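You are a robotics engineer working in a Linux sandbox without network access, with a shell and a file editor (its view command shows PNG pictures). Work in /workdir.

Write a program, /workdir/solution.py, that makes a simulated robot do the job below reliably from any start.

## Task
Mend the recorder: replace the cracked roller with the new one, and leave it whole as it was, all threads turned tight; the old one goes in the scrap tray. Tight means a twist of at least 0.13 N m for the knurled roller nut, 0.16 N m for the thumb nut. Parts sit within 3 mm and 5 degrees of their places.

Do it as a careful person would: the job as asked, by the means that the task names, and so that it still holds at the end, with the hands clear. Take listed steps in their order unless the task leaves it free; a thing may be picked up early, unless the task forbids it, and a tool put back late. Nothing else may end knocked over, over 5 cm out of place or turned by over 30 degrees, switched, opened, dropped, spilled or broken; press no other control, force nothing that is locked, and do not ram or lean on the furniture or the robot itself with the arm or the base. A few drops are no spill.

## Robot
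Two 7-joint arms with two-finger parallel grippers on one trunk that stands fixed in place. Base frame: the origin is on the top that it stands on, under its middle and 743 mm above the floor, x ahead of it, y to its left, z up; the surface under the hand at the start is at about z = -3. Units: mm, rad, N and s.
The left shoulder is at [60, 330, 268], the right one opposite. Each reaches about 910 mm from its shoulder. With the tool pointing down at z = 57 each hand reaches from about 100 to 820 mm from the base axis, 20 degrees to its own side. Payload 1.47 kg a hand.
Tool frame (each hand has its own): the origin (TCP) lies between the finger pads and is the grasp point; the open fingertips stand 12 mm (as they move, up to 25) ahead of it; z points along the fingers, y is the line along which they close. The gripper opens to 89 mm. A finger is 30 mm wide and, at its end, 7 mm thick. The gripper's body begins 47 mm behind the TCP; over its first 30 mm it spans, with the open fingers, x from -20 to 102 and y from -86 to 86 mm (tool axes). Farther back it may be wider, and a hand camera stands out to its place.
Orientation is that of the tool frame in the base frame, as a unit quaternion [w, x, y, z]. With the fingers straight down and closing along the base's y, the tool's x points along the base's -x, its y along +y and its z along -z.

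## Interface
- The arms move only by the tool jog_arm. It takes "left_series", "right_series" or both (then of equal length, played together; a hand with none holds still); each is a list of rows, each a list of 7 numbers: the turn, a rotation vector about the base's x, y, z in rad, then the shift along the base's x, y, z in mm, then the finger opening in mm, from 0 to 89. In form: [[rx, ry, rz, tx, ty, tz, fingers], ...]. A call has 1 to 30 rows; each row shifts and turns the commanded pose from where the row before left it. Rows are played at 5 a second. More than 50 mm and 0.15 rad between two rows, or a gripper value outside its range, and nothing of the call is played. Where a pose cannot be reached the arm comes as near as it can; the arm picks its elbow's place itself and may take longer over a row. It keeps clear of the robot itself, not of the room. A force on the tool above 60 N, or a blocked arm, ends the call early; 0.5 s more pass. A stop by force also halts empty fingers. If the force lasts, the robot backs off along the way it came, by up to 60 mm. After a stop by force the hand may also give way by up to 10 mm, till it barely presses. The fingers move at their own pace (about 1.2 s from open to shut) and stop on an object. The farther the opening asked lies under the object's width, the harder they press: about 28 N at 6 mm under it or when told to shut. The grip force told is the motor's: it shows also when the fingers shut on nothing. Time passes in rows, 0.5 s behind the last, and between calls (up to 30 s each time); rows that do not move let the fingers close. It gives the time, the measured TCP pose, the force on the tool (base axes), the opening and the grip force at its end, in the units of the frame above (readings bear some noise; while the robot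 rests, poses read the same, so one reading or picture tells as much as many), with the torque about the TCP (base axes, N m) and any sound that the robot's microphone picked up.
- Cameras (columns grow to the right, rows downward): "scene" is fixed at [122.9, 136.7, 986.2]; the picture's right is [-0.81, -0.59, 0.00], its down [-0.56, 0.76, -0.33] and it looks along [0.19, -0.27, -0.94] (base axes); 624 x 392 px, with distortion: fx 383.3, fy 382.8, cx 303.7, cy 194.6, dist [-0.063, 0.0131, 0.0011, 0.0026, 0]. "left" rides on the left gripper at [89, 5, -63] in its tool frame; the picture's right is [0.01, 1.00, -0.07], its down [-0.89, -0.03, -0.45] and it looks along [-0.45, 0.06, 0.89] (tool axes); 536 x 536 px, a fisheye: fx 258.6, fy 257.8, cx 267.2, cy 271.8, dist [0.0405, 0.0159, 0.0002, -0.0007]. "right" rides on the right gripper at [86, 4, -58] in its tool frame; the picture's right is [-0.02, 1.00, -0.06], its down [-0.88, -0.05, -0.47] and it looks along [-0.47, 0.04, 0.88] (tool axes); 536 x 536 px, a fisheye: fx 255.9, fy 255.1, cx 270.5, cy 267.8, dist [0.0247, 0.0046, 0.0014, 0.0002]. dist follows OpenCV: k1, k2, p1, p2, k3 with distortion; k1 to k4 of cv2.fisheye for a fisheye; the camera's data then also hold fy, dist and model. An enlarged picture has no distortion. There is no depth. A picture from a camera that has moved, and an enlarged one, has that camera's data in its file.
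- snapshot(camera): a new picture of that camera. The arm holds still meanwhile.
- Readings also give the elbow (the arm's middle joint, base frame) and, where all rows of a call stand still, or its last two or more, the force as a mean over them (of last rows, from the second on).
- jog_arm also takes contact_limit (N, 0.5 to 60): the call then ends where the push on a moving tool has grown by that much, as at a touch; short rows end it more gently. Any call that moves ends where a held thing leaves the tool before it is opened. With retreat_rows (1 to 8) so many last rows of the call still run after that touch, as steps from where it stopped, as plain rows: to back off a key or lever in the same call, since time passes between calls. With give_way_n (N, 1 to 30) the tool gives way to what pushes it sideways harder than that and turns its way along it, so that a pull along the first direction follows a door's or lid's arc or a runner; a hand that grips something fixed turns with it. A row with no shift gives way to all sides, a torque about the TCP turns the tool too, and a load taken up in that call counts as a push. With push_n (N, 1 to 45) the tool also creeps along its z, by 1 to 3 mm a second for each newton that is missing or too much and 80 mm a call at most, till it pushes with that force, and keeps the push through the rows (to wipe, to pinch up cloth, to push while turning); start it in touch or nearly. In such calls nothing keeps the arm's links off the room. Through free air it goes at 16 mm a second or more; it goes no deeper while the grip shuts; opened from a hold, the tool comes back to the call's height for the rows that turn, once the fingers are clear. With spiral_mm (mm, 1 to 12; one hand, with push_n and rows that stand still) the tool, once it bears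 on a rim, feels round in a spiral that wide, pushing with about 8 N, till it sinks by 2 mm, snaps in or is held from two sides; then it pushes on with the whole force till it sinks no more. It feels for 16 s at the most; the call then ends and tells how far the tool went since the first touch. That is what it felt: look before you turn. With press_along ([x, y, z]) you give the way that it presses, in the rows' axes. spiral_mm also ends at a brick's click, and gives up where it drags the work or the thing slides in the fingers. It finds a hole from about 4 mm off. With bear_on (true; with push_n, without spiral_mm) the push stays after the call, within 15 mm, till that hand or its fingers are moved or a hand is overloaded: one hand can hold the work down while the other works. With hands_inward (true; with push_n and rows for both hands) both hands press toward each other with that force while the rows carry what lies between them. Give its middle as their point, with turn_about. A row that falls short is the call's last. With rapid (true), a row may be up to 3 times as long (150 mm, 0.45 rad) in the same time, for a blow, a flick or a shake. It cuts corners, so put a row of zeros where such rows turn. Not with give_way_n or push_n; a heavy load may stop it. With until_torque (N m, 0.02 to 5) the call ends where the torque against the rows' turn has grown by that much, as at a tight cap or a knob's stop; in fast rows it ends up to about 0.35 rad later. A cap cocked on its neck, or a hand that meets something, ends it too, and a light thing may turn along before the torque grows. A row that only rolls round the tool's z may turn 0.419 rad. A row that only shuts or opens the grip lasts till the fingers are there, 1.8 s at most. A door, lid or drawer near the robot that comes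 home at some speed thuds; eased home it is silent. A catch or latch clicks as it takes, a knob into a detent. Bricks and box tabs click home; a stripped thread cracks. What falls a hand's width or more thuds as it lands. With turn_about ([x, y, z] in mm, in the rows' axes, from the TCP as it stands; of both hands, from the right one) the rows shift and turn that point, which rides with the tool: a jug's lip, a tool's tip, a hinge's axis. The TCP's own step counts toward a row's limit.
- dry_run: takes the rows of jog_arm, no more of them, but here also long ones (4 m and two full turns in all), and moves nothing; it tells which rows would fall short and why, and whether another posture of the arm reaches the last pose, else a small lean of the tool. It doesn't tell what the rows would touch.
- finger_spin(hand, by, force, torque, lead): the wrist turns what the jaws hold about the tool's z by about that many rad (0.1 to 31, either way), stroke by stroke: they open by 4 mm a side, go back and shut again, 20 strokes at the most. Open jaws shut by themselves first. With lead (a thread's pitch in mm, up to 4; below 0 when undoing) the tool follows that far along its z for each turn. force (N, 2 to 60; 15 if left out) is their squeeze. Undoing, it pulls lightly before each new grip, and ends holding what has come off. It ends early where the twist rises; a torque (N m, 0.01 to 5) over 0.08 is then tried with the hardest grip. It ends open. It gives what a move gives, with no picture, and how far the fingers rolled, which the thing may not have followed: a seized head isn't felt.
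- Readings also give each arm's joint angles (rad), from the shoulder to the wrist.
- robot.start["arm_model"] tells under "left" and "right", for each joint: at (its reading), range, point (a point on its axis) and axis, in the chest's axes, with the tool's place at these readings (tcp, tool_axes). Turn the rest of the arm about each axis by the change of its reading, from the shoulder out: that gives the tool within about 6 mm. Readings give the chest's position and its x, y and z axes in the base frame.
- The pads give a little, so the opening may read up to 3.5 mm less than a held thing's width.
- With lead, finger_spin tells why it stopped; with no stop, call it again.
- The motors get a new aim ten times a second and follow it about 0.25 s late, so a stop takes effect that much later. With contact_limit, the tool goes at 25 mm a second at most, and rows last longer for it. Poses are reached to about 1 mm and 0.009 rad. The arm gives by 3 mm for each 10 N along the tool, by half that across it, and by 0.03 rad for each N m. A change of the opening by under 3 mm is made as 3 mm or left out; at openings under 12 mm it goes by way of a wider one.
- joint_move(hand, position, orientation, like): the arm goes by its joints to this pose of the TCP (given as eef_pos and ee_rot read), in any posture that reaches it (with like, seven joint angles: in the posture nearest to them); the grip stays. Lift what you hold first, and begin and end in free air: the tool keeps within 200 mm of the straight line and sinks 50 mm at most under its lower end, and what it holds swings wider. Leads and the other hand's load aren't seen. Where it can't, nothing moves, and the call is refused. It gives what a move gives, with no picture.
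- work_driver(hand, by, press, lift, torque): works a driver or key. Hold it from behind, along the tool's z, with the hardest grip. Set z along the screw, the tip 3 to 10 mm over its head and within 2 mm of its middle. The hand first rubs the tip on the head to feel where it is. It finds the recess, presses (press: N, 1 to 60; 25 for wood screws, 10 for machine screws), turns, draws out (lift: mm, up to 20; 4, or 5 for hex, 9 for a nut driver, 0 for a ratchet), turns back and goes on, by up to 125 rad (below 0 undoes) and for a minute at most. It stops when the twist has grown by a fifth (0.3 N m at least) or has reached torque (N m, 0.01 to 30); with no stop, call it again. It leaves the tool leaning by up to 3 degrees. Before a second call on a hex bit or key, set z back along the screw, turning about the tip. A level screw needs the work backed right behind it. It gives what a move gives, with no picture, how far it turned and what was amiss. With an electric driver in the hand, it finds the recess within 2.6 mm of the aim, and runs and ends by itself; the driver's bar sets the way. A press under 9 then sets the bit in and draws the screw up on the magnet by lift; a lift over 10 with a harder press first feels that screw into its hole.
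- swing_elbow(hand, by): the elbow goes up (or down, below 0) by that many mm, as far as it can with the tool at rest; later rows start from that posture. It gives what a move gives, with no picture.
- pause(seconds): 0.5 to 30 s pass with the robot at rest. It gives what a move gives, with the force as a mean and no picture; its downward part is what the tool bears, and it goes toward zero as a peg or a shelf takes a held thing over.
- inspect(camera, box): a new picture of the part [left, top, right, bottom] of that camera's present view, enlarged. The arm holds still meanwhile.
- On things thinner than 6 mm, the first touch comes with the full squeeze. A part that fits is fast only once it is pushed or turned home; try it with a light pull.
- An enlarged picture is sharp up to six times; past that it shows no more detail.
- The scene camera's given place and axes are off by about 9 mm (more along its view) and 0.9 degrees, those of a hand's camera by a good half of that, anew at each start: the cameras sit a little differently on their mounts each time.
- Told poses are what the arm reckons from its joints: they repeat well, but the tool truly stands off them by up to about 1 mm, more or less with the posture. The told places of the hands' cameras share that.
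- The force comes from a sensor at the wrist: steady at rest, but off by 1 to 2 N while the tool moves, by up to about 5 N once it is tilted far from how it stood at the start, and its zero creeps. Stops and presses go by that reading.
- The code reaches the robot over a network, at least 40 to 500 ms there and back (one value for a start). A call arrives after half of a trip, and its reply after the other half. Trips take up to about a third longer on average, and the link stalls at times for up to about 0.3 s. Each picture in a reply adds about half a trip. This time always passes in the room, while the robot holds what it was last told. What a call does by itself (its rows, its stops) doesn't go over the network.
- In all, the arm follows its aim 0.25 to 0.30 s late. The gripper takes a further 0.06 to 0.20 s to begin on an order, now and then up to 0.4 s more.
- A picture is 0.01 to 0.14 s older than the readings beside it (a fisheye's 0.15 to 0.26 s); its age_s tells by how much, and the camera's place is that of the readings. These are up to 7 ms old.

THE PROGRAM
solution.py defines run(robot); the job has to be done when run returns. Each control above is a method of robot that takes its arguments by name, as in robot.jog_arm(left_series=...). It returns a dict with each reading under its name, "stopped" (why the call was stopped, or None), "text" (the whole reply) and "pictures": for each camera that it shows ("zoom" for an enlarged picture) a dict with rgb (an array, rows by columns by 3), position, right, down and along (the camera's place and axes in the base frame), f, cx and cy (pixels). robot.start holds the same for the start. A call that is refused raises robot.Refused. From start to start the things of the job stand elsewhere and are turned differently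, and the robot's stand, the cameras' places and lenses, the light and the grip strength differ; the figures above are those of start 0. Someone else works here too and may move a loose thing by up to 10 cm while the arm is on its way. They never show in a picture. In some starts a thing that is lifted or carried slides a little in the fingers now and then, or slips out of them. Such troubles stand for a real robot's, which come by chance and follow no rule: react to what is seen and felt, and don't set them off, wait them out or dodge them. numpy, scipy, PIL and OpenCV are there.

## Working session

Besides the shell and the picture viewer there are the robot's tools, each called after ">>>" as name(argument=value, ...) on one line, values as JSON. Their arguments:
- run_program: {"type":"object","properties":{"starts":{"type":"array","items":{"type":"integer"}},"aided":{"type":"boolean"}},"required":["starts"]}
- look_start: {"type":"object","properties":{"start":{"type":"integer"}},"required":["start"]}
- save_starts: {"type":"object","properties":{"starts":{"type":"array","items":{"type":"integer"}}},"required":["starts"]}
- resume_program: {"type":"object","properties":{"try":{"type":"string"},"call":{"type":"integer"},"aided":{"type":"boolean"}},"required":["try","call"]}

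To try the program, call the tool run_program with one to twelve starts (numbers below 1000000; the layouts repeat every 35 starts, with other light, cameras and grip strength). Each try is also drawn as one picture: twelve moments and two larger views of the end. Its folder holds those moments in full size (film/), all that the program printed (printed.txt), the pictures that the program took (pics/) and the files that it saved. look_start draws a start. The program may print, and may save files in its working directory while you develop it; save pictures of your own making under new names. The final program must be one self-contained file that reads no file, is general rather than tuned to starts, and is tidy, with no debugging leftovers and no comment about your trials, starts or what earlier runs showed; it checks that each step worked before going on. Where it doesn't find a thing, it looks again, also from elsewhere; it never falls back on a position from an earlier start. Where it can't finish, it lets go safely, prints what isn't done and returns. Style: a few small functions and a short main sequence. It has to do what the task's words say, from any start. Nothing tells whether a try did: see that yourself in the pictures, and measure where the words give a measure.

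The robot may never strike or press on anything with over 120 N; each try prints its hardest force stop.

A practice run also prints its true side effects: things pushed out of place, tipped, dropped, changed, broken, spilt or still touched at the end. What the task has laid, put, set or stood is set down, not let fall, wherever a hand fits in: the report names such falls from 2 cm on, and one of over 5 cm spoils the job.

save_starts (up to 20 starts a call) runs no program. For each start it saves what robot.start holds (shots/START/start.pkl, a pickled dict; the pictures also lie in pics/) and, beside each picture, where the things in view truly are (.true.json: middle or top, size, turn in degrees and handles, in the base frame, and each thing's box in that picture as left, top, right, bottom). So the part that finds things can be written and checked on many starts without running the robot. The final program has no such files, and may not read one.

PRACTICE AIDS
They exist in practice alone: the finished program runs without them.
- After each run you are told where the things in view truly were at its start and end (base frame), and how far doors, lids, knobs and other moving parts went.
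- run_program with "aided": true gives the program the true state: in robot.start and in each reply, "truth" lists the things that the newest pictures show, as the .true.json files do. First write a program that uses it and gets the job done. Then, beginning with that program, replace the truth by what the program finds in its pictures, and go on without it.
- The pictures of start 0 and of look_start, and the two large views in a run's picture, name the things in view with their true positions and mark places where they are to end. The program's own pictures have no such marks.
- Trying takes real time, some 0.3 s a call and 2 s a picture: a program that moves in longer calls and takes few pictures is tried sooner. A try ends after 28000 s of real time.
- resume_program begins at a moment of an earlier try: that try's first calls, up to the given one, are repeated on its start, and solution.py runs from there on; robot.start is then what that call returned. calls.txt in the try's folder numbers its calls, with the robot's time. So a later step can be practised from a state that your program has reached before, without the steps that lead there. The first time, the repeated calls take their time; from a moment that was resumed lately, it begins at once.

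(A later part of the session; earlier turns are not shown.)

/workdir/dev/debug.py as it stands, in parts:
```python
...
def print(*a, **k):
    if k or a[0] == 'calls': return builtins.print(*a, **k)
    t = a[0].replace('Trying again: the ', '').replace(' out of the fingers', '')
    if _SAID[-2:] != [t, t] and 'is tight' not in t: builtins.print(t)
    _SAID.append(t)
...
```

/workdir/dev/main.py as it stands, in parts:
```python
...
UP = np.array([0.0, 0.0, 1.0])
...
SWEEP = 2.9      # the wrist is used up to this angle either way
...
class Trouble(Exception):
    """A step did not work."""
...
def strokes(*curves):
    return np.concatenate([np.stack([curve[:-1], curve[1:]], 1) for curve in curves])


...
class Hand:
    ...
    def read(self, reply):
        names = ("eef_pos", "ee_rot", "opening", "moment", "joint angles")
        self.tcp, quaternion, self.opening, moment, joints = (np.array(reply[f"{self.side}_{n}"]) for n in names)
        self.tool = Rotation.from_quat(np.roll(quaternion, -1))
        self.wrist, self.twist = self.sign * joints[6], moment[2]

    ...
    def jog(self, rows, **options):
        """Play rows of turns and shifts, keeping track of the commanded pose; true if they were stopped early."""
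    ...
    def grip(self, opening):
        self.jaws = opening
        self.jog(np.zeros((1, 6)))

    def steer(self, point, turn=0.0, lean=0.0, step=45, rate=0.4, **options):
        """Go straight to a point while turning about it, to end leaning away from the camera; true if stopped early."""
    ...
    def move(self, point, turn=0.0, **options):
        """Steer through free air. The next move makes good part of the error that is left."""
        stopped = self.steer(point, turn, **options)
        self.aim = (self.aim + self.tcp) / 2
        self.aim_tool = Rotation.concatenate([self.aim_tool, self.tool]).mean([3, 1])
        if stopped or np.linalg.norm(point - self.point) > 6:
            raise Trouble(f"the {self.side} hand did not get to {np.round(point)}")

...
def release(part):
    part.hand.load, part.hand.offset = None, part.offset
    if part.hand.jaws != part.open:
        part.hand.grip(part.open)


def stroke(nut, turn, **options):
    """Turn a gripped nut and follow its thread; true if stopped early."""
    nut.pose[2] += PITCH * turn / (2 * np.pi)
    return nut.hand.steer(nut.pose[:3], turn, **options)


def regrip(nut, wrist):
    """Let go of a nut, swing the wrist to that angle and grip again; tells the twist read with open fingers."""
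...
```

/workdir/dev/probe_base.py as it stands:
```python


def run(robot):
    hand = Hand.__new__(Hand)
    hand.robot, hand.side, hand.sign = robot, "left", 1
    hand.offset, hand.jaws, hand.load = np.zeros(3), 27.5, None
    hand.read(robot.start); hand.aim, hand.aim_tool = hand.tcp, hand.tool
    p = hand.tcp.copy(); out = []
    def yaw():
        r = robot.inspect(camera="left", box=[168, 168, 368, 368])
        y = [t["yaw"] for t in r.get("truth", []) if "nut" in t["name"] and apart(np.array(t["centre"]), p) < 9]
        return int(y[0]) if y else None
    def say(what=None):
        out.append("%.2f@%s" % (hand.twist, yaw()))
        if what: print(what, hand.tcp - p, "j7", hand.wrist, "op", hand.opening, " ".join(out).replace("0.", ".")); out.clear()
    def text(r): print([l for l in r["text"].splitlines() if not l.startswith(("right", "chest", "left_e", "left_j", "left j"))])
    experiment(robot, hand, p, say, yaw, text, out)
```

```bash
cd /workdir && sed -n 420,932p dev/main.py
```

```text
    """Look round a place on the table for the recorder's head cover with its two nuts."""
    nuts = strokes(*(arc(11.6, step=20) + [0, side * SPAN / 2, 11] for side in (-1, 1)))
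    near, yaws = np.array([x, y, COVER_TOP + 8]), np.radians(np.arange(-30, 31, 1.5))
    hand.travel(near + [60, 0, 215], 0)
    seen = spot(hand, np.vstack([COVER.outline, nuts]), near, 110, yaws, range(-48, 43, 6))
    if seen is None:
        raise Trouble("the recorder was not found")
    top = on_level(hand.eye, seen[:3], near[2])
    return Recorder(top, seen[3], (hand.eye[2] - top[2]) / (hand.eye[2] - seen[2]))


def camera_error(sightings, nuts):
    """The camera's shift and turn on its mount, and the nuts' places, that make the sighted rays meet."""
    def unpack(x):
        return x[:3], x[3:6] / 500, np.c_[x[6:].reshape(2, 2), nuts[:, 2]]

    def misses(x):
        shift, turn, tops = unpack(x)
        return np.concatenate([x[:6] / 50] + [
            np.cross(tops[i] - eye - tool.apply(shift), Rotation.from_rotvec(tool.apply(turn)).apply(ray))
            for i, eye, tool, ray in sightings])

    return unpack(least_squares(misses, np.r_[np.zeros(6), nuts[:, :2].ravel()], loss="soft_l1", f_scale=0.15).x)


def calibrate(hand, rough):
    """Sight the thumb nuts from several sides and touch one: that fixes the hand's camera and the recorder."""
    nuts, sightings = np.array([rough.at(0, y, NUT_TOP) for y in (-SPAN / 2, SPAN / 2)]), []
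    for over, quarter in ((1, 0), (1, 1), (1, 2), (0, 2), (0, 1), (0, 0)):
        hand.travel(nuts[over] + UP * 85, rough.yaw + hand.sign * quarter * np.pi / 2)
        for i, nut in enumerate(nuts):
            seen = spot(hand, THUMB_NUT.outline * rough.scale, nut, 30, lifts=range(-32, 29, 4))
            if seen is not None:
                sightings.append((i, hand.eye, hand.tool, unit(seen[:3] - hand.eye)))
    if len(sightings) < 8:
        raise Trouble("the thumb nuts were not seen clearly")
    shift, turn, nuts = camera_error(sightings, nuts)
    hand.jaws = 0
    hand.move(nuts[0] + UP * (fingertips(0) + 30), step=5)
    lift = UP * (hand.touch(nuts[0, 2] + fingertips(0) + 15, 40) + 15)
    hand.camera_shift, hand.camera_turn = hand.camera_shift + shift - lift, hand.camera_turn + turn
    scale = apart(*nuts) / SPAN
    hand.recorder = Recorder(nuts.mean(0) + lift - UP * THUMB_NUT.height * scale,
                             bearing(nuts[1] - nuts[0]) - np.pi / 2, scale)
    hand.withdraw()


def overlook(hand, point):
    """Put the camera high over a point."""
    hand.travel(np.r_[point[0], point[1] + 70 * hand.sign, 250], hand.sign * np.pi / 2)


def find_tray(hand):
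    """The middle of the scrap tray's floor. The tray is the large red patch beside the recorder."""
    middle = hand.tray.mean(0) if len(hand.tray) else hand.recorder.at(130, -290, 22)
    for aside in (0, 0, -50, 40):
        overlook(hand, middle + [aside, 0, 0])
        plan = hand.look(middle, rim(np.r_[middle, 0, 0, 0], 170, 170))
        red, green, _ = np.moveaxis(plan.rgb, -1, 0)
        labels, _ = ndimage.label(ndimage.binary_closing(red > 2.1 * green + 15, iterations=3))
        patch = np.argwhere(labels == 1 + np.bincount(labels.ravel(), minlength=2)[1:].argmax())
        if len(patch) * plan.step ** 2 > 1500:
            centre, size, angle = cv2.minAreaRect(np.float32(plan.point(patch)[:, :2]))
            middle, last = np.r_[centre, middle[2]], middle
            if apart(middle, last) < 50 and 55 < min(size) <= max(size) < 135:
                hand.tray = rim(np.r_[middle, np.radians(angle), 0, 0], size[0] / 2, size[1] / 2)
                return middle - UP * 18
    raise Trouble("the scrap tray was not found")


def roomy_grip(part, pose):
    """The hand's yaw, and the part's shift across the pads, that leave the gripper most room at that pose."""
    hand, half, square = part.hand, part.open / 2, pose[3] - np.pi / 2
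    things = np.vstack([hand.tray, *part.surroundings()]) - pose[:3] + UP * (part.height - part.spare)
    # From each height over the fingertips on, the gripper spans that far back, forth and to either side.
    tiers = ((-1, -15, 15, half + 8), (10, -15, 15, half + 13), (25, -17, 17, half + 20),
             (44, -20, 20, half + 35), (62, -22, 22, half + 50), (62, 0, 115, 35), (90, -45, 115, 86))

    def merit(grip):
        yaw, shift = grip
        x, y, z = (Rotation.from_euler("z", np.pi - yaw).apply(things) + [shift, 0, 0]).T
        room = min(np.maximum(np.maximum(back - x, x - forth), abs(y) - side)[z > height].min(initial=20)
                   for height, back, forth, side in tiers)
        awkwardness = abs(wrapped(yaw - square)) + 0.4 * abs(shift + 7 * bool(part.lean))
        doubt = sum(8 * np.cos(yaw - failed) ** 8 for failed in part.failed_yaws(pose))
        return 10 * np.tanh(room / 5) - awkwardness - doubt - 999 * (abs(hand.turn_for(pose[:3], yaw)[1]) > SWEEP)

    loose = apart(pose, part.seat) > 8
    yaws = square + np.radians(np.arange(0, 360, 10 if part.round and loose else 180))
    shifts = np.linspace(-1, 1, 7) * (27 if part.long else 11) if loose and not hand.load else [0]
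    return max(product(yaws, shifts), key=merit)


def hover(part, pose):
    """Bring the hand over a pose, ready to put the part there or to take it."""
    hand, (yaw, shift) = part.hand, roomy_grip(part, pose)
    if not hand.load:
        hand.offset, hand.jaws = part.offset + [shift, 0, 0], part.open
    hand.travel(pose[:3] + UP * (HOVER + max(part.height - part.spare, 10)), yaw)


def look_closely(part, pose):
    """Hover over a place and, if the part is there, note exactly where."""
    hover(part, pose)
    seen = spot(part.hand, part.outline, pose[:3], 10, part.yaws(pose[3], 6), range(-8, 9, 4),
                part.long and part.lost, part.colour)
    part.lost = seen is None
    if not part.lost:
        level = pose[2] if abs(seen[2] - pose[2]) < 2.5 else seen[2]
        part.pose = np.r_[on_level(part.hand.eye, seen[:3], level), (part.seat if part.round else seen)[3:]]
    return not part.lost


def floor_under(part, point):
    """The height of what a part would lie on at that point."""
    tops = [edge[0, 2] for edge in part.surroundings() if within(edge, point) > 0]
    return max(tops, default=part.hand.recorder.pose[2])


def likely_feet(part, shape, place):
    """The feet of things that look like that shape and lie on the mat or on the recorder round a place, best first."""
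    hand, recorder = part.hand, part.hand.recorder
    part.assume(shape)
    yaws = part.yaws(0, 75) if part.long else part.yaws(0, 180, 15)
    floors = (36, 46, 56, DECK_TOP) if part.long and part.lean else (-4, COVER.height, DECK_TOP, REEL_TOP, COVER_TOP)
    near = np.r_[place[:2], recorder.pose[2] + part.height]
    tops = scout(hand, part.outline, near, 130, yaws, np.multiply(floors, recorder.scale))[1]
    feet = [np.r_[top[:3] - UP * part.height, top[3:]] for top in tops[:150] if hand.reaches(top)]
    return [foot for foot in feet if abs(foot[2] - floor_under(part, foot)) < part.length / 3]


def candidates(part):
    """The feet of things that may be the part, from its last place outward."""
    hand, tried = part.hand, []
    grid = [hand.recorder.at(x, y, 0) for x in (0, 130) for y in range(-330, 331, 165)]
    for place in filter(hand.reaches, [part.pose, *sorted(grid, key=lambda point: apart(point, part.pose))[:5]]):
        overlook(hand, place)
        ranked = [item for shape in part.shapes for item in enumerate(likely_feet(part, shape, place))]
        feet = (foot for rank, foot in sorted(ranked, key=itemgetter(0)))
        for foot in islice((f for f in feet if all(np.linalg.norm(f - other) > 10 for other in tried)), 6):
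            tried.append(foot)
            yield foot


def identify(part, foot):
    """Look straight down at a thing; tells the score, shape and pose with which the part matches it best."""
    fits = []
    overlook(part.hand, foot)
    for shape in part.shapes:
        part.assume(shape)
        yaws, lifts = (part.yaws(foot[3], 9), range(-24, 25, 8)) if part.long else (part.yaws(0, 180, 5), (-8, 0, 8))
        top = foot[:3] + UP * part.height
        pose, score = best_fit(part.hand, part.outline, top, 20, yaws, lifts, part.long, part.colour)
        fits.append((score and score - 0.03 * len(part.failed_yaws(pose)), shape, pose))
    return max(fits, key=itemgetter(0))


def matches(part):
    """How the part may lie: clear matches as soon as they are seen, then the doubtful ones, best first."""
    doubtful = []
    for foot in candidates(part):
        match = identify(part, foot)
        if match[0] >= CLEAR:
            yield match
        elif match[0] > MATCH / 2:
            doubtful.append(match)
    yield from sorted(doubtful, key=itemgetter(0), reverse=True)[:3]


def locate(part):
    """Find a part: where it was last, or else anywhere round that place. Ends hovering over it."""
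    if part.on_pin():
        part.assume(part.shapes[0])
    if (part.on_pin() or not part.lost) and look_closely(part, part.seat if part.on_pin() else part.pose):
        return
    for score, shape, pose in matches(part):
        part.assume(shape)
        if look_closely(part, pose):
            return
    raise Trouble(f"the {part.name} was not found")


def sight_pin(hand, pin, above):
    """A pin's tip as seen from three sides, since from one of them its shadow may pass for it."""
    hand.travel(above, hand.recorder.yaw - np.pi / 2)
    for wrist in np.clip(hand.wrist, 0.5 - SWEEP, SWEEP - 0.5) + np.array([-0.5, 0, 0.5]):
        hand.move(above, wrist - hand.wrist)
        seen = spot(hand, PIN * hand.recorder.scale, pin, 7)
        if seen is not None and abs(seen[2] - pin[2]) < 4:
            yield on_level(hand.eye, seen[:3], pin[2])


def find_seat(part):
    """Measure where the pins that take a part stand now."""
    part.assume(part.shapes[0])
    part.hand.offset, part.hand.jaws = part.offset, part.open
    for pin in part.pins:
        sightings = list(sight_pin(part.hand, pin, pin + UP * (HOVER + part.height + 9)))
        if not sightings:
            raise Trouble(f"the pin for the {part.name} was not found")
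        pin[:] = np.median(sightings, 0)
    part.seat[:2] = np.mean(part.pins, 0)[:2]
    if len(part.pins) == 2:
        part.seat[3] = bearing(part.pins[1] - part.pins[0]) - np.pi / 2


def check_hold(part):
    """See how the part sits in the fingers, to steer by the middle of its top; tells how far it had slid."""
    hand, before, yaws = part.hand, part.hand.point, part.yaws(part.hand.yaw + np.pi / 2, 0)
    upright, free = (spot(hand, part.outline, before, 14, yaws, range(-12, 9, 2), tilted) for tilted in (False, True))
    if upright is None or free is None or np.hypot(*free[4:]) > np.radians(4 if part.round else 2):
        raise Trouble(f"the {part.name} sits askew in the fingers")
    level = before[2] if abs(upright[2] - before[2]) < 1.5 else upright[2]
    hand.offset = hand.tool.inv().apply(on_level(hand.eye, upright[:3], level) - hand.tcp)
    return np.linalg.norm(hand.point - before)


# ---------------------------------------------------------------- handling

def grasp(part):
    part.hand.grip(0)
    if not -4.5 < part.hand.opening - part.width < 0.13 * part.width:
        release(part)
        raise Trouble(f"the fingers missed the {part.name}")


def release(part):
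    part.hand.load, part.hand.offset = None, part.offset
    if part.hand.jaws != part.open:
        part.hand.grip(part.open)


def stroke(nut, turn, **options):
    """Turn a gripped nut and follow its thread; true if stopped early."""
    nut.pose[2] += PITCH * turn / (2 * np.pi)
    return nut.hand.steer(nut.pose[:3], turn, **options)


def regrip(nut, wrist):
    """Let go of a nut, swing the wrist to that angle and grip again; tells the twist read with open fingers."""
    release(nut)
    nut.hand.move(nut.pose[:3], wrist - nut.hand.wrist)
    idle = nut.hand.twist
    grasp(nut)
    return idle


def unscrew(nut):
    """Undo a nut till a light pull lifts it."""
    for count in range(16):
        regrip(nut, -SWEEP)
        stroke(nut, SWEEP - nut.hand.wrist)
        if nut.pose[2] > nut.seat[2] + 3.5 and not nut.hand.feel(6, 1.2):
            return
    release(nut)
    raise Trouble(f"the {nut.name} does not come off")


def start_thread(nut, entry):
    """Set a held nut on its pin, give it a turn under a light push, and try with a light pull that it holds."""
    hand = nut.hand
    if not -6 < hand.touch(entry[2], 8) < 4:
        raise Trouble(f"the {nut.name} missed its pin")
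    nut.pose = np.r_[entry[:2], hand.point[2], nut.seat[3:]]
    hand.offset = hand.offset - UP * 1.5
    hand.steer(nut.pose[:3])
    stroke(nut, -SWEEP - hand.wrist)
    if not hand.feel(6, 1.2):
        raise Trouble(f"the {nut.name}'s thread did not take")


def tighten(nut):
    """Turn a nut on in small steps till it bears well over the twist asked; tells the most that it bore.

    Fingertips that rub on what lies under the nut would read as a twist too, so it counts only while they are clear.
    """
    hand, most = nut.hand, 0
    release(nut)
    hand.aim, nut.pose[2] = hand.tcp, max(nut.pose[2], nut.seat[2] + PITCH)
    idle = regrip(nut, SWEEP)
    for count in range(24):
        stroke(nut, -0.05)
        if hand.point[2] > nut.seat[2] - nut.spare / 3:
            most = max(most, hand.twist - idle)
        if most >= 1.45 * nut.twist:
            break
    return most


def screw_down(nut):
    """Run a started nut down to its seat and turn it tight."""
    for count in range(24):
        nut.pose[2] = max(nut.pose[2], nut.seat[2] + PITCH / 2)
        regrip(nut, SWEEP)
        rate = 0.4 if nut.pose[2] > nut.seat[2] + 3 else 0.2
        if stroke(nut, -SWEEP - nut.hand.wrist, rate=rate, until_torque=0.06):
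            twist = tighten(nut)
            if twist > 1.15 * nut.twist:
                print(f"The {nut.name} is tight at {twist:.2f} N m.")
                return
    release(nut)
    raise Trouble(f"the {nut.name} does not get tight")


def slide_home(part):
    """Lower a held part over its pins, feeling for them if it lands on their tips."""
    hand = part.hand
    hand.feel(part.seat[2] - 4 - hand.point[2], 2, 4)
    for options in ({"push_n": 3}, {"push_n": 6, "spiral_mm": 4}, {"push_n": 6}):
        if hand.point[2] > part.seat[2] + 3:
            hand.jog(np.zeros((10, 6)), **options)
    if hand.point[2] > part.seat[2] + 3.5:
        raise Trouble(f"the {part.name} does not go home")


def straddle(part):
    """Bring the open fingers down beside a loose part, taking the height from a touch of what it lies on."""
    hand = part.hand
    hover(part, part.pose)
    hand.settle(np.r_[part.pose[:2], hand.point[2] - 10])
    error = hand.touch(part.pose[2] - part.spare + fingertips(part.open) - fingertips(part.width))
    if error > max(3.5, 2 * part.spare - 1):
        raise Trouble(f"the fingers cannot get down beside the {part.name}")
    hand.move(part.pose[:3] + UP * (min(error, 6) if error > -4 else 0))


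def tip_over(part):
    """Lay a held part down with the hand leaning, so that it drops on its next face."""
    hand, (x, y, yaw) = part.hand, TURNING_PLACES[part.name.split()[-1]]
    height = 50 + max(part.height, part.length / 2)
    above = hand.recorder.at(x, y, 0) + UP * height
    hand.travel(above, hand.recorder.yaw + yaw)
    hand.move(above, lean=part.lean)
    hand.feel(-height, 2)
    release(part)
    part.pose[:2], part.lost = above[:2], True
    hand.feel(50, 5, 10)


def uncover(fallen):
    """Fetch a nut that fell close to the head cover, taking the cover off for that."""
    robot = fallen.hand.robot
    in_the_way = [part for part in fallen.hand.parts[:3] if part.on_pin()]
    to_refit = [part for part in reversed(in_the_way) if part.done]
    fallen.failed_grips = []
    for part in [*in_the_way, fallen]:
        persist(robot, take_off, part)
    for part in to_refit:
        persist(robot, put_on, part)


def seize(part):
    """Find a part and get hold of it, unscrewing it if it is a nut on its pin."""
    hand, cover = part.hand, part.hand.parts[2]
    if part.failed_grips and cover.on_pin() and not part.on_pin() and within(hand.recorder.case, part.pose) > 0:
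        uncover(part)
    try:
        locate(part)
        hand.settle(part.pose[:3]) if part.on_pin() else straddle(part)
        unscrew(part) if part.twist and part.on_pin() else grasp(part)
    except Trouble:
        part.failed_grips.append((part.pose.copy(), hand.yaw))
        part.lost = True
        raise
    hand.load, part.done, part.failed_grips = part, False, []


def pick_up(part):
    """Take a part from wherever it is, and lift it upright, clear of its pins or of what it lies on."""
    hand = part.hand
    if not hand.load:
        seize(part)
    rise = part.pins[0][2] + part.height - hand.point[2] if apart(hand.point, part.seat) < 10 else 0
    clear = hand.point[2] + max(rise, 0) + 5
    if all(hand.feel(clear - hand.point[2], 3, 8) for attempt in range(2)):
        part.pose[:3] = hand.point
        release(part)
        raise Trouble(f"the {part.name} sticks")
    if part.lean:
        tip_over(part)
        raise Trouble(f"the {part.name} had to be turned over")


def set_down(part, pose, asides):
    """Lower the held part till it stands, a step aside if something lies there; let go, and see that it stays."""
    for aside in (0, *asides):
        place = np.r_[placed(np.array([aside, 0, 0]), pose), pose[3:]]
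        hover(part, place)
        if part.hand.touch(pose[2], 15) < 4:
            break
    part.pose = place
    release(part)
    locate(part)


def skirt_posts(cover):
    """Carry the cover behind its posts rather than across them."""
    cover.hand.travel(cover.hand.recorder.at(66, 0, NUT_TOP + 42), cover.hand.yaw)


def take_off(part):
    pick_up(part)
    if part.long and part.on_pin():
        skirt_posts(part)
    set_down(part, part.rest, asides=(22, -38))


def scrap(roller):
    hand = roller.hand
    floor = find_tray(hand)
    pick_up(roller)
    set_down(roller, np.r_[floor + UP * roller.height, roller.seat[3:]], asides=(3,))
    find_tray(hand)
    if within(hand.tray, roller.pose) < roller.width / 3:
        raise Trouble(f"the {roller.name} is not in the tray")
    roller.done = True


def put_on(part):
    hand = part.hand
    if hand.load or part.on_pin() or (part.long and part.lost):
        take_off(part)
    find_seat(part)
    pick_up(part)
    if part.long:
        skirt_posts(part)
    entry = np.r_[part.seat[:2], part.pins[0][2] + part.height]
    hand.travel(entry + UP * 15, roomy_grip(part, part.seat)[0])
    if part.twist:
        hand.move(entry + UP * 15, SWEEP - hand.wrist)
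    check_hold(part)
    for attempt in range(3):
        hand.settle(entry + UP * 6)
        if check_hold(part) < 0.8:
            break
    if part.twist:
        start_thread(part, entry)
        screw_down(part)
    else:
        slide_home(part)
    release(part)
    part.pose = part.seat.copy()
    if not look_closely(part, part.seat) or np.linalg.norm((part.pose - part.seat)[:3]) > 2.4:
        raise Trouble(f"the {part.name} does not sit right")
    part.done = True


# ---------------------------------------------------------------- the job

def persist(robot, step, *subjects):
    """Do a step, starting it afresh a few times if it goes wrong."""
    for attempt in range(11):
        try:
            return step(*subjects)
        except (Trouble, robot.Refused) as trouble:
            print(f"Trying again: {trouble}.")
    step(*subjects)


def get_bearings(left, right, lookouts):
    left.jaws = right.jaws = 89
    right.withdraw()
    calibrate(left, survey(left, *next(lookouts)))
    calibrate(right, left.recorder)


def mend(robot, left, right):
    persist(robot, get_bearings, left, right, cycle(LOOKOUTS))
    kept = [Part("right thumb nut", left, THUMB_NUT, [-SPAN / 2], NUT_TOP, (165, 212), FALLEN_THUMB_NUT, twist=0.16),
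            Part("left thumb nut", left, THUMB_NUT, [SPAN / 2], NUT_TOP, (165, 254), FALLEN_THUMB_NUT, twist=0.16),
            Part("head cover", left, COVER, [-SPAN / 2, SPAN / 2], COVER_TOP, (66, 255), FALLEN_COVER),
            Part("roller nut", left, ROLLER_NUT, [SPINDLE_Y], 104.7, (165, 294), FALLEN_ROLLER_NUT, twist=0.13),
            Part("washer", left, WASHER, [SPINDLE_Y], 93.7, (165, 336))]
    old = Part("cracked roller", right, ROLLER, [SPINDLE_Y], 88.9, (20, -215), FALLEN_ROLLER, colour="brown")
    new = Part("new roller", right, ROLLER, [SPINDLE_Y], 88.9, (45, -215), FALLEN_ROLLER, colour="black")
    new.pose[:3], new.lost = right.recorder.at(80, -240, 0), True
    for part in filter(Part.on_pin, kept):
        persist(robot, take_off, part)
    left.withdraw()
    persist(robot, locate, new)
    persist(robot, scrap, old)
    persist(robot, put_on, new)
    right.withdraw()
    for part in reversed(kept):
        persist(robot, put_on, part)
    if not all(part.done for part in kept):
        raise Trouble("a part that came off again is not back on")


def let_go(hand):
    """Lay down what the hand still holds, open it and draw it clear."""
    with suppress(Trouble, hand.robot.Refused):
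        if hand.load:
            hover(hand.load, hand.load.rest)
    with suppress(Trouble, hand.robot.Refused):
        if hand.load:
            hand.load = None
            hand.feel(-hand.tcp[2], 3)
        hand.grip(min(hand.opening + 9, 89))
        hand.withdraw()


def run(robot):
    parts = []
    hands = Hand(robot, "left", parts), Hand(robot, "right", parts)
    try:
        mend(robot, *hands)
        print("The recorder is mended.")
    except (Trouble, robot.Refused) as trouble:
        left_over = ", ".join(part.name for part in parts if not part.done)
        print(f"The recorder is not mended: {trouble}. Not done: {left_over or 'the whole job'}.")
    for hand in hands:
        let_go(hand)
```

```bash
cd /workdir && ls runs | tail -20 && ls runs/049_start247 && sed -n 170,200p runs/049_start247/calls.txt | cut -c1-220 && cat runs/049_start247/printed.txt && cat dev/seq.py | head -40
```

```text
048_start1010
048_start157
048_start160
048_start162
048_start202
048_start203
048_start232
049_start242
049_start243
049_start244
049_start245
049_start246
049_start247
049_start248
049_start249
049_start250
049_start251
049_start252
049_start253
050_start247
calls.txt
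film
film.png
pics
printed.txt
solution.py
170 303.4 s jog_arm
171 304.8 s jog_arm
172 304.9 s inspect
173 306.9 s jog_arm
174 307.8 s jog_arm
175 308.6 s jog_arm
176 309.4 s jog_arm
177 310.2 s jog_arm
178 313.3 s jog_arm
179 314.5 s jog_arm
180 317.9 s jog_arm
181 319.2 s jog_arm
182 322.6 s jog_arm
183 323.8 s jog_arm
184 327.3 s jog_arm
185 328.5 s jog_arm
186 332.0 s jog_arm
187 333.2 s jog_arm
188 336.6 s jog_arm
189 337.9 s jog_arm
190 341.3 s jog_arm
191 342.5 s jog_arm
192 346.0 s jog_arm
193 347.3 s jog_arm
194 350.7 s jog_arm
195 352.1 s jog_arm
196 354.4 s jog_arm
197 355.4 s jog_arm
198 356.8 s jog_arm
199 358.9 s jog_arm
200 360.1 s jog_arm
Trying again: the roller nut slipped out of the fingers.
Trying again: the roller nut slipped out of the fingers.
Trying again: the roller nut slipped out of the fingers.
Trying again: the roller nut slipped out of the fingers.
The roller nut is tight at 0.19 N m.
The left thumb nut is tight at 0.26 N m.
The right thumb nut is tight at 0.28 N m.
The recorder is mended.
import sys,glob,cv2,numpy as np,json
run,a,b=sys.argv[1],int(sys.argv[2]),int(sys.argv[3])
calls=[l.split() for l in open(f'runs/{run}/calls.txt')]
ins=[int(c[0]) for c in calls if c[3]=='inspect']
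pics=sorted(glob.glob(f'runs/{run}/pics/*_zoom.png'),key=lambda p:int(p.split('/')[-1].split('_')[0]))
print(len(ins),len(pics)); ims=[]
for n,p in zip(ins,pics):
    if a<=n<=b:
        im=cv2.resize(cv2.imread(p),(250,250)); im=(255*(im/255)**.7).astype(np.uint8); j=json.load(open(p[:-4]+'.json'))
        cv2.putText(im,f"{n} z{j['position'][2]:.0f}",(3,18),0,.6,(0,255,255),2); ims.append(im)
while len(ims)%6: ims.append(ims[0]*0)
cv2.imwrite('dev/m.png',np.vstack([np.hstack(ims[i:i+6]) for i in range(0,len(ims),6)]))
```

```bash
cd /workdir && cat > dev/exp.py <<'EOF'


def experiment(robot, hand, p, say, yaw, text, out):
    say("start"); o = hand.jaws
    def one(label, dz=0.0, side=(0, 0), rate=0.4):
        q = p + np.r_[side, dz]
        hand.grip(o); hand.move(p + UP * dz, -SWEEP - hand.wrist); hand.grip(0)
        for k in range(3):
            hand.steer(q, 1.9, rate=rate); out.append("%.2f" % hand.twist)
        say(label)
    for i in range(3):
        one("plain")
    one("low 1.5", -1.5)
    one("low 2.2", -2.2)
    one("high 2", 2)
    one("high 4", 4)
    one("side x", 0, (1.5, 0))
    one("side y", 0, (0, 1.5))
    one("side -x", 0, (-2.5, 0))
EOF
cat dev/main.py dev/probe_base.py dev/exp.py > solution.py
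```

```text
(no output)
```

>>> resume_program(try="049_start247", call=178, aided=true)

```text
start 247: the program ran to its end; ended at 424 s after 71 calls; force stops 0; side effects: reeler nut is still touched; picture: runs/051_start247/film.png
truly, at the start (base frame, mm): new roller middle [374.0, -147.0, 18.0], turned -171.0 degrees; head cover middle [306.0, 98.0, 107.0], turned -97.0 degrees; thumb nut middle [314.0, 167.0, 127.0], turned -97.0 degrees; thumb nut middle [298.0, 29.0, 127.0], turned -97.0 degrees; scrap tray top [426.0, -200.0, 13.0], turned -113.0 degrees; scrap tray middle [426.0, -200.0, 20.0], turned -113.0 degrees; leaflet middle [595.0, -187.0, 131.0], turned -97.0 degrees; recorder middle [356.0, 92.0, 69.0], turned -97.0 degrees; recorder work board middle [361.0, 91.0, 4.0], turned -97.0 degrees
truly, at the end (base frame, mm): new roller middle [374.0, -147.0, 18.0], turned -171.0 degrees; nylon washer middle [302.0, 69.0, 97.0], turned -96.0 degrees; head cover middle [420.0, 330.0, 23.0], turned -96.0 degrees; knurled roller nut middle [302.0, 69.0, 107.0], turned -108.0 degrees; thumb nut middle [492.0, 321.0, 16.0], turned 131.0 degrees; cracked roller middle [302.0, 69.0, 86.0], turned -96.0 degrees; scrap tray top [426.0, -200.0, 13.0], turned -113.0 degrees; recorder middle [356.0, 92.0, 69.0], turned -97.0 degrees; recorder work board middle [361.0, 91.0, 4.0], turned -97.0 degrees; scrap tray middle [426.0, -200.0, 20.0], turned -113.0 degrees; leaflet middle [595.0, -187.0, 131.0], turned -97.0 degrees; music stand desk middle [729.0, -585.0, 260.0], turned to 0.0 degrees (shut 0.0, open 55.0)
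truly, parts that move: music stand desk turns from 0 (shut) to 55 (open) degrees: 0 at the start, 0 to 0 on the way, 0 at the end
start [0. 0. 0.] j7 -2.395 op 27.2 .00@-97
plain [ 0.   0.1 -0.1] j7 2.222 op 18.0 -.12 -.20 -.10 -.10@-94
plain [-0.2  0.2  0.2] j7 2.754 op 18.0 -.13 -.16 -.06 -.06@-92
plain [0.2 0.1 0.8] j7 2.8 op 18.0 -.05 -.17 .02 .02@-91
low 1.5 [ 0.1  0.1 -1.2] j7 2.794 op 18.0 -.10 -.15 -.02 -.02@-91
low 2.2 [ 0.1  0.2 -2.2] j7 2.806 op 18.0 -.13 -.17 -.07 -.07@-91
high 2 [-0.1  0.2  1.8] j7 2.796 op 18.0 -.12 -.17 -.04 -.04@-91
high 4 [1.7 0.8 7.6] j7 2.232 op 0.0 -.17 -.11 .01 .01@-90
side x [ 1.  -0.2 -0.5] j7 2.754 op 18.0 -.16 -.17 .03 .03@-43
side y [-0.1  0.4 -0.3] j7 2.8 op 18.0 -.01 -.01 -.01 -.01@-75
side -x [0.2 0.1 0.5] j7 2.808 op 18.5 -.01 -.01 -.01 -.01@-108
```

```bash
cd /workdir && cat > dev/exp.py <<'EOF'


def experiment(robot, hand, p, say, yaw, text, out):
    say("start"); o = hand.jaws
    def one(label, dz=0.0, side=(0, 0), tool=(0, 0), rate=0.4):
        q = p + np.r_[side, dz]
        hand.offset = np.zeros(3)
        hand.grip(o); hand.move(p + UP * dz, -SWEEP - hand.wrist); hand.grip(0)
        hand.offset = np.r_[tool, 0.0]
        hand.steer(q)
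        for k in range(6):
            hand.steer(q, 0.95, rate=rate); say()
        say(label)
    one("side x", 0, (1.5, 0))
    one("tool y 2", 0, tool=(0, 2))
    one("tool y -3", 0, tool=(0, -3))
    one("tool x 2", 0, tool=(2, 0))
    one("plain")
    one("plain")
EOF
cat dev/main.py dev/probe_base.py dev/exp.py > solution.py
```

```text
(no output)
```

>>> resume_program(try="049_start247", call=178, aided=true)

```text
start 247: the program ran to its end; ended at 403 s after 103 calls; force stops 0; side effects: reeler nut is still touched; picture: runs/052_start247/film.png
truly, at the start (base frame, mm): new roller middle [374.0, -147.0, 18.0], turned -171.0 degrees; head cover middle [306.0, 98.0, 107.0], turned -97.0 degrees; thumb nut middle [314.0, 167.0, 127.0], turned -97.0 degrees; thumb nut middle [298.0, 29.0, 127.0], turned -97.0 degrees; scrap tray top [426.0, -200.0, 13.0], turned -113.0 degrees; scrap tray middle [426.0, -200.0, 20.0], turned -113.0 degrees; leaflet middle [595.0, -187.0, 131.0], turned -97.0 degrees; recorder middle [356.0, 92.0, 69.0], turned -97.0 degrees; recorder work board middle [361.0, 91.0, 4.0], turned -97.0 degrees
truly, at the end (base frame, mm): new roller middle [374.0, -147.0, 18.0], turned -171.0 degrees; nylon washer middle [303.0, 69.0, 97.0], turned -97.0 degrees; head cover middle [420.0, 330.0, 23.0], turned -96.0 degrees; knurled roller nut middle [303.0, 69.0, 105.0], turned -93.0 degrees; thumb nut middle [492.0, 321.0, 16.0], turned 131.0 degrees; cracked roller middle [303.0, 69.0, 86.0], turned -97.0 degrees; scrap tray top [426.0, -200.0, 13.0], turned -113.0 degrees; recorder middle [356.0, 92.0, 69.0], turned -97.0 degrees; recorder work board middle [361.0, 91.0, 4.0], turned -97.0 degrees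; scrap tray middle [426.0, -200.0, 20.0], turned -113.0 degrees; leaflet middle [595.0, -187.0, 131.0], turned -97.0 degrees; music stand desk middle [729.0, -585.0, 260.0], turned to 0.0 degrees (shut 0.0, open 55.0)
truly, parts that move: music stand desk turns from 0 (shut) to 55 (open) degrees: 0 at the start, 0 to 0 on the way, 0 at the end
start [0. 0. 0.] j7 -2.395 op 27.2 .00@-97
side x [ 1.  -0.8 -0.1] j7 2.229 op 18.0 -.08@-96 -.12@-96 -.18@-96 -.18@-96 -.14@-96 -.09@-96 -.09@-96
tool y 2 [ 0.4 -0.3  0.5] j7 2.766 op 18.0 -.06@-96 -.12@-96 -.16@-95 -.19@-95 -.21@-95 -.05@-95 -.05@-95
tool y -3 [-0.3  0.3 -0.8] j7 2.77 op 18.0 -.08@-95 -.13@-95 -.17@-95 -.18@-95 -.22@-95 -.10@-95 -.10@-95
tool x 2 [ 1.6 -0.7  0. ] j7 2.806 op 18.0 -.02@-95 -.12@-94 -.08@-94 -.13@-94 -.18@-94 -.10@-94 -.10@-94
plain [ 0.3 -0.1 -0.1] j7 2.794 op 18.0 -.04@-94 -.09@-94 -.15@-94 -.16@-94 -.22@-94 -.06@-94 -.06@-94
plain [ 0.4 -0.1 -0.2] j7 2.798 op 18.0 -.04@-93 -.12@-92 -.12@-92 -.18@-92 -.18@-92 -.03@-92 -.03@-93
```

```bash
cd /workdir && cat > dev/exp.py <<'EOF'


def experiment(robot, hand, p, say, yaw, text, out):
    say("start"); o = hand.jaws
    def one(label, rate=0.4, n=6):
        hand.grip(o); hand.move(p, -SWEEP - hand.wrist); hand.grip(0)
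        for k in range(n):
            hand.steer(p, 5.4 / n, rate=rate); say()
        say(label)
    one("slow .04", 0.04)
    one("slow .1", 0.1)
    for k in range(3):
        hand.grip(o); hand.move(p, -SWEEP - hand.wrist); hand.grip(0)
        for j in range(3):
            hand.jog([[0, 0, 0.44, 0, 0, 0]] * 4, rapid=True); say()
        say("rapid")
    for k in range(2):
        hand.grip(o); hand.move(p, -SWEEP - hand.wrist); hand.grip(0)
        try:
            for j in range(2):
                hand.jog([[0, 0, 0.85, 0, 0, 0]] * 3, rapid=True); say()
        except robot.Refused as e:
            print(str(e)[:200])
        say("very rapid")
EOF
cat dev/main.py dev/probe_base.py dev/exp.py > solution.py
```

```text
(no output)
```

>>> resume_program(try="049_start247", call=178, aided=true)

```text
start 247: the program ran to its end; ended at 396 s after 73 calls; force stops 0; side effects: reeler nut is still touched; picture: runs/053_start247/film.png
truly, at the start (base frame, mm): new roller middle [374.0, -147.0, 18.0], turned -171.0 degrees; head cover middle [306.0, 98.0, 107.0], turned -97.0 degrees; thumb nut middle [314.0, 167.0, 127.0], turned -97.0 degrees; thumb nut middle [298.0, 29.0, 127.0], turned -97.0 degrees; scrap tray top [426.0, -200.0, 13.0], turned -113.0 degrees; scrap tray middle [426.0, -200.0, 20.0], turned -113.0 degrees; leaflet middle [595.0, -187.0, 131.0], turned -97.0 degrees; recorder middle [356.0, 92.0, 69.0], turned -97.0 degrees; recorder work board middle [361.0, 91.0, 4.0], turned -97.0 degrees
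truly, at the end (base frame, mm): new roller middle [374.0, -147.0, 18.0], turned -171.0 degrees; nylon washer middle [303.0, 69.0, 97.0], turned -97.0 degrees; head cover middle [420.0, 330.0, 23.0], turned -96.0 degrees; knurled roller nut middle [303.0, 69.0, 105.0], turned -91.0 degrees; cracked roller middle [303.0, 69.0, 86.0], turned -97.0 degrees; scrap tray top [426.0, -200.0, 13.0], turned -113.0 degrees; recorder middle [356.0, 92.0, 69.0], turned -97.0 degrees; recorder work board middle [361.0, 91.0, 4.0], turned -97.0 degrees; scrap tray middle [426.0, -200.0, 20.0], turned -113.0 degrees; leaflet middle [595.0, -187.0, 131.0], turned -97.0 degrees; music stand desk middle [729.0, -585.0, 260.0], turned to 0.0 degrees (shut 0.0, open 55.0)
truly, parts that move: music stand desk turns from 0 (shut) to 55 (open) degrees: 0 at the start, 0 to 0 on the way, 0 at the end
start [0. 0. 0.] j7 -2.395 op 27.2 .00@-97
slow .04 [ 0.1 -0.3 -0.4] j7 1.96 op 18.0 -.11@-96 -.17@-96 -.18@-96 -.03@-96 -.12@-96 -.19@-96 -.19@-96
slow .1 [-0.2  0.3  0.2] j7 2.447 op 18.0 -.13@-96 -.16@-96 -.09@-96 -.11@-96 -.06@-96 -.19@-96 -.19@-96
rapid [-0.3  0.6  0.3] j7 2.374 op 18.0 -.16@-96 -.08@-95 -.18@-95 -.18@-95
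rapid [ 0.1 -0.1  1.2] j7 2.377 op 18.5 -.08@-94 -.13@-92 -.06@-92 -.06@-92
rapid [0.  0.4 0.5] j7 2.381 op 18.0 -.10@-92 -.04@-91 -.15@-90 -.15@-90
row 1 steps farther than a row can; nothing moved
very rapid [ 0.3 -0.3 -0.1] j7 -2.313 op 18.0 .05@-91
row 1 steps farther than a row can; nothing moved
very rapid [-0.6 -0.2  0.4] j7 -2.859 op 18.0 .01@-91
```

```bash
cd /workdir && python3 - <<'EOF'
s = open('dev/main.py').read()
old = '''def unscrew(nut):
    """Undo a nut till a light pull lifts it."""
    for count in range(16):
'''
new = '''def loosen(nut):
    """Work at a seated nut till it turns freely, since the pads may slide round a stiff one for many strokes."""
    hand, level = nut.hand, nut.pose[2]
    for count in range(24):
        idle = regrip(nut, -SWEEP)
        stroke(nut, SWEEP - 1 - hand.wrist)
        if idle - hand.twist < 0.08 and not stroke(nut, SWEEP - hand.wrist, rate=0.2, until_torque=0.1):
            return
        nut.pose[2] = level
    release(nut)
    raise Trouble(f"the {nut.name} does not come loose")


def unscrew(nut):
    """Undo a nut till a light pull lifts it."""
    if nut.pose[2] < nut.seat[2] + 2.5:
        loosen(nut)
    for count in range(16):
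'''
assert s.count(old) == 1
open('dev/main.py', 'w').write(s.replace(old, new))
EOF
awk 'length > 120' dev/main.py; python3 dev/fake.py | tail -5; cat dev/debug.py; cat dev/ed.py; cp dev/main.py solution.py
```

```text
Trying again: the right thumb nut does not come loose.
Trying again: the right thumb nut does not come loose.
Trying again: the right thumb nut does not come loose.
The recorder is not mended: the right thumb nut does not come loose. Not done: right thumb nut, left thumb nut, head cover, roller nut, washer, cracked roller, new roller.
1516


# ======== practice harness ========
import pickle, sys, traceback, time
np.set_printoptions(precision=2, suppress=True, linewidth=250)
_LOG = open('log.txt', 'w'); _S = dict(n=0, pic=0, truth=[], t=0); _META = []
_STRAY = False
_JERK = 0.5
_DROP, _COVER, _LOOSEN, _SEED = 0, 0, False, 6
def _log(*a): print(*a, file=_LOG, flush=True)
def _where():
    f = sys._getframe(2); out = []
    while f:
        n = f.f_code.co_name
        if n in ('mend', 'run'): break
        if not n.startswith(('_', '<')) and n not in ('jog', 'persist'): out.append(n)
        f = f.f_back
    return '>'.join(out[::-1])
class _Robot:
    def __init__(s, r): s._r = r; s.start = r.start; s.Refused = r.Refused; s.seen = set(); s._truth(r.start); _S['rng'] = np.random.default_rng(int(r.start['pictures']['scene']['rgb'].sum()) + _SEED)
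    def _truth(s, r):
        _S['truth'] = r.get('truth') or _S['truth']
        for t in r.get('truth') or []:
            if 'foot_top_z' in t and 'yaw' in t and any(w in t['name'] for w in ('roller', 'nut', 'cover', 'washer', 'tray', 'recorder')):
                line = f"      TRUE {t['name']} {t['centre']} yaw {t['yaw']} tilt {t['tilt']} {t['foot_top_z']}"
                if line not in s.seen: s.seen.add(line); _log(line)
    def __getattr__(s, name):
        def _call(**k):
            hand = sys._getframe(1).f_locals.get('self'); dropped = False
            if name == 'jog_arm' and _S.get('drop') and hand.load and 'travel' in _where():
                key = f'{hand.side}_series'; rows = np.array(k[key])
                if np.linalg.norm(rows[:, 3:5].sum(0)) > 90:
                    _S['drop'] = False; dropped = True; rows = rows[:_S['rng'].integers(2, len(rows) + 1)]; rows[-2:, 6] = hand.opening + 8
                    r = s._r.jog_arm(**{key: rows.tolist()}); _log('DROP', hand.load.name, r[f'{hand.side}_eef_pos']); s._r.pause(seconds=2)
                    s._truth(s._r.snapshot(camera=hand.side)); _S['n'] += 3; k = {key: [[0] * 7]}
            r = getattr(s._r, name)(**k)
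            if dropped: r['stopped'] = 'dropped'
            if 'until_torque' in k and r['stopped'] and _S.get('jerk'):
                _S['jerk'] = False; s._r.jog_arm(left_series=[[0] * 6 + [33]]); s._r.jog_arm(left_series=[[0, 0, -0.1, 0, 0, 0, 33]] * 8)
                s._r.jog_arm(left_series=[[0] * 7]); r = s._r.jog_arm(left_series=[[0, 0, 0.1, 0, 0, 0, 0]] * int(_S['rng'].integers(8, 20))); _S['n'] += 4
                r = dict(r, stopped='jerk', left_eef_pos=list(np.add(r['left_eef_pos'], [0.3, 1.2, 5]).round(1).tolist())); _log('JERK'); builtins.print('jerk', _S['part'])
            _S['n'] += 1; _S['t'] = r.get('t', _S['t'])
            if name == 'inspect': _log(_S['n'], _where(), k['box'], r['pictures']['zoom']['rgb'].shape[:2]); s._truth(r); return r
            d = 'left' if 'left_series' in k or k.get('hand') == 'left' else 'right'; g = lambda n: r[f'{d}_{n}']
            z = Rotation.from_quat(np.roll(g('ee_rot'), -1)).apply([0, 0, 1])
            extra = [l[:110] for l in r['text'].split('\n') if l and not l.startswith(('t:', 'left_', 'right_', 'chest', 'right joints', 'left joints'))]
            _log(_S['n'], r['t'], d[0], _where(), g('eef_pos'), 'tl', (z[:2] * 1000).round().astype(int), 'j7', g('joint angles')[6], 'op', g('opening'), 'F', g('wrist_force'), 'Mz', g('moment')[2], *extra)
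            return r
        return _call
_refine = Plan.refine
def _ref(self, outline, pose, freedom):
    out, score = _refine(self, outline, pose, freedom); _S['pic'] += 1
    _log('   fit', _S['pic'], out[:3], 'd', out[:3] - self.centre, 'ang', np.degrees(out[3:]).round(1), 'score %.2f' % score)
    im = np.clip(255 * (self.rgb / 255) ** .7, 0, 255).astype(np.uint8).copy()
    for c in self.trace(outline, out)[0]: cv2.circle(im, (int(np.clip(c[1], -1e4, 1e4) * 16), int(np.clip(c[0], -1e4, 1e4) * 16)), 20, (0, 255, 0), -1, cv2.LINE_AA, 4)
    cv2.putText(im, f"{_S['pic']} {score:.2f}", (4, 26), 0, .9, (0, 255, 255), 2); cv2.imwrite(f"fit_{_S['pic']:03d}.jpg", im[..., ::-1])
    _META.append(dict(call=_S['n'], pic=_S['pic'], where=_where(), part=_S.get('part'), eye=self.eye, axes=self._axes, centre=self.centre, half=self.step * PLAN / 2, pose=out, score=score, freedom=freedom, k=_S.get('k'), truth=_S['truth']))
    return out, score
Plan.refine = _ref
_init = Plan.__init__
def _ini(self, picture, eye, axes, centre, half): _init(self, picture, eye, axes, centre, half); self._axes = axes
Plan.__init__ = _ini
_persist = persist
def persist(robot, step, part, *a):
    _S['part'] = getattr(part, 'name', ''); _log('=====', step.__name__, _S['part'], 'call', _S['n'], 't', _S['t'], 'seat', getattr(part, 'seat', ''))
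    _S['drop'] = _S['rng'].random() < (_COVER if 'cover' in _S['part'] else _DROP); _S['loosen'] = _LOOSEN; _S['jerk'] = _S['rng'].random() < _JERK
    if _STRAY and step is take_off and _S['part'] == 'right thumb nut':
        rng = _S['rng']; lo, hi = [((78, 190), (104, 290)), ((104, 240), (116, 270)), ((143, 236), (183, 272)), ((143, 276), (183, 310))][rng.integers(4)]
        xy = rng.uniform(lo, hi); rest = part.rest.copy(); part.rest[:2] = part.hand.recorder.at(*xy, 0)[:2]; builtins.print('stray', xy.round())
        _persist(robot, step, part); part.rest, part.pose = rest, rest.copy(); return
    return _persist(robot, step, part, *a)
_tighten = tighten
def tighten(nut):
    most = _tighten(nut)
    if _S['loosen']:
        _S['loosen'] = False; idle = regrip(nut, 0); seq = []
        for i in range(20): stroke(nut, 0.04); seq.append(round(float(idle - nut.hand.twist), 2))
        _log('LOOSEN', nut.name, most, seq); return 0
    return most
_calibrate = calibrate
def calibrate(hand, *a):
    _calibrate(hand, *a); _S['k'] = hand.recorder.scale
    _log('CAL', hand.side, hand.camera_shift, np.degrees(hand.camera_turn), hand.recorder.pose, 'k %.4f' % hand.recorder.scale)
_tinit = Trouble.__init__
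def _ti(self, m): _tinit(self, m); _log('TROUBLE', m)
Trouble.__init__ = _ti
import builtins
_SAID = []
def print(*a, **k):
    if k or a[0] == 'calls': return builtins.print(*a, **k)
    t = a[0].replace('Trying again: the ', '').replace(' out of the fingers', '')
    if _SAID[-2:] != [t, t] and 'is tight' not in t: builtins.print(t)
    _SAID.append(t)
_run = run
def run(robot):
    t0 = time.time()
    try: _run(_Robot(robot))
    except BaseException: _log(traceback.format_exc()); raise
    finally: pickle.dump(_META, open('meta.pkl', 'wb')); print('calls', _S['n'], 't', _S['t'], 'real %.0f' % (time.time() - t0))
def edit(*pairs,f='/workdir/dev/main.py'):
    s=open(f).read()
    for a,b in zip(pairs[::2],pairs[1::2]):
        assert s.count(a)==1,(s.count(a),a)
        s=s.replace(a,b)
    open(f,'w').write(s)
    open('/workdir/solution.py','w').write(open('/workdir/dev/main.py').read()+open('/workdir/dev/debug.py').read())
    compile(s,f,'exec')
```

```bash
cd /workdir && cat dev/fake.py; grep -h "unscrew>stroke" runs/048_start160/log.txt | awk '{for(i=1;i<=NF;i++) if($i=="Mz") printf "%s ", $(i+1)} END{print ""}'; for r in runs/048_start*; do echo -n "$r: "; grep -h "unscrew>stroke" $r/log.txt | awk '{for(i=1;i<=NF;i++) if($i=="Mz") printf "%s ", $(i+1)} END{print ""}' | sed 's/0\././g'; done
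```

```text
"""Kinematic stand-in that checks the code paths and the rows' limits (no pictures)."""
import sys,pickle,numpy as np;sys.path.insert(0,'/workdir/dev')
import main
from scipy.spatial.transform import Rotation as R
class Robot:
    class Refused(Exception):pass
    def __init__(s):
        s.start=pickle.load(open('/workdir/shots/0/start.pkl','rb'));s.r=dict(s.start);s.n=0;s.w=20
    def jog_arm(s,**k):
        d='left' if 'left_series' in k else 'right';rows=np.array(k[d+'_series']);r=s.r=dict(s.r);s.n+=1
        assert 1<=len(rows)<=30
        for row in rows:
            a,b=np.linalg.norm(row[:3]),np.linalg.norm(row[3:6]);assert (a<=.15 and b<=50) or (a<=.419 and b<=2.2),row
            r[d+'_eef_pos']=np.array(r[d+'_eef_pos'])+row[3:6];r[d+'_ee_rot']=np.roll((R.from_rotvec(row[:3])*R.from_quat(np.roll(r[d+'_ee_rot'],-1))).as_quat(),1)
            j=list(r[d+'_joint angles']);j[6]+=row[2]*(1 if d=='left' else -1);r[d+'_joint angles']=j
        f=sys._getframe(1);names=[];part=None
        while f: names.append(f.f_code.co_name);part=part or f.f_locals.get('part');f=f.f_back
        r[d+'_opening']=rows[-1,6] or (part.width if part else 0);r['stopped']=None;r['text']=''
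        r[d+'_moment']=[0,0,.3 if 'tighten' in names and 'stroke' in names else 0]
        if 'touch' in names and k.get('contact_limit')==3: r[d+'_eef_pos'][2]+={'start_thread':6,'calibrate':25,'set_down':15}.get(names[names.index('touch')+1],6);r['stopped']='x'
        if names[1:4].count('start_thread') and 'feel' in names or 'until_torque' in k: r['stopped']='x'
        return r
    def inspect(s,camera,box):
        r=s.r;t=R.from_quat(np.roll(r[camera+'_ee_rot'],-1));assert 0<=min(box) and max(box)<=536
        return dict(pictures=dict(zoom=dict(rgb=np.random.randint(0,255,(536,536,3),np.uint8),f=500,cx=268,cy=268,position=r[camera+'_eef_pos']+t.apply([89,0,-60]),right=t.apply([0,1,0]),down=t.apply([-.89,0,-.45]),along=t.apply([-.45,0,.89]))))
sp=main.spot
def spot(hand,outline,near,reach,yaws=None,lifts=(0,),tilted=False,colour=None,least=0):
    pl,g=main.scout(hand,outline,near,reach,None if yaws is None else yaws[:2],lifts[:2]);p=np.r_[near,0 if yaws is None else np.mean(yaws),0,0]
    pl.refine(outline,p,(yaws is not None,tilted,tilted));pl.tyre_colour(p);return p
main.spot=spot
se=main.candidates
main.candidates=lambda part:(next(se(part),0),[part.pose])[1]
N=[0]
def bf(hand,outline,near,reach,yaws=None,lifts=(0,),tilted=False,colour=None):
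    N[0]+=1;return spot(hand,outline,near,reach,yaws,lifts),.9 if N[0]==2 else .5
main.best_fit=bf
def ft(hand):
    m=hand.recorder.at(160,-300,22);main.overlook(hand,m);hand.tray=main.rim(np.r_[m,0,0,0],50,35);return m-[0,0,18]
main.find_tray=ft
r=Robot();main.run(r);print(r.n)
-0.01 -0.01 -0.01 -0.01 -0.01 -0.01 0.0 0.02 -0.01 -0.02 0.02 -0.01 0.0 0.0 0.0 -0.01 -0.01 -0.01 0.0 0.01 0.0 -0.01 0.01 
runs/048_start1000: -.02 -.01 -.01 .01 .0 -.02 -.01 .01 -.01 -.01 -.01 -.01 -.01 -.02 .0 -.02 -.02 .0 -.02 .0 -.02 -.02 .0 
runs/048_start1010: -.02 -.02 .0 -.02 -.01 .01 .0 -.01 -.03 -.01 -.01 -.02 -.01 -.02 .0 -.01 -.02 -.03 -.02 .0 -.02 -.02 .0 
runs/048_start157: .01 -.01 .01 .02 -.02 .01 -.01 -.01 .02 -.01 -.01 .0 .01 -.11 -.11 .0 .01 .01 .0 .01 .0 .01 
runs/048_start160: -.01 -.01 -.01 -.01 -.01 -.01 .0 .02 -.01 -.02 .02 -.01 .0 .0 .0 -.01 -.01 -.01 .0 .01 .0 -.01 .01 
runs/048_start162: -.01 -.02 -.02 .02 .01 .01 -.01 -.02 .02 .02 -.02 .0 .01 .0 -.03 -.02 -.01 -.02 -.03 -.02 -.02 
runs/048_start202: .01 .01 -.01 .01 .0 .01 -.01 -.01 -.01 -.03 -.02 -.02 -.03 -.01 -.02 -.03 -.02 -.03 -.01 -.02 .0 
runs/048_start203: -.01 .0 .02 .0 -.01 .02 .0 -.02 -.01 -.02 -.02 -.01 -.02 -.01 -.02 -.01 -.01 -.02 -.01 -.02 -.01 
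runs/048_start232: -.02 -.03 -.01 .02 -.02 -.02 .0 -.01 -.01 -.02 .02 -.02 .0 .01 .0 -.02 .02 -.02 -.02 .01 
```

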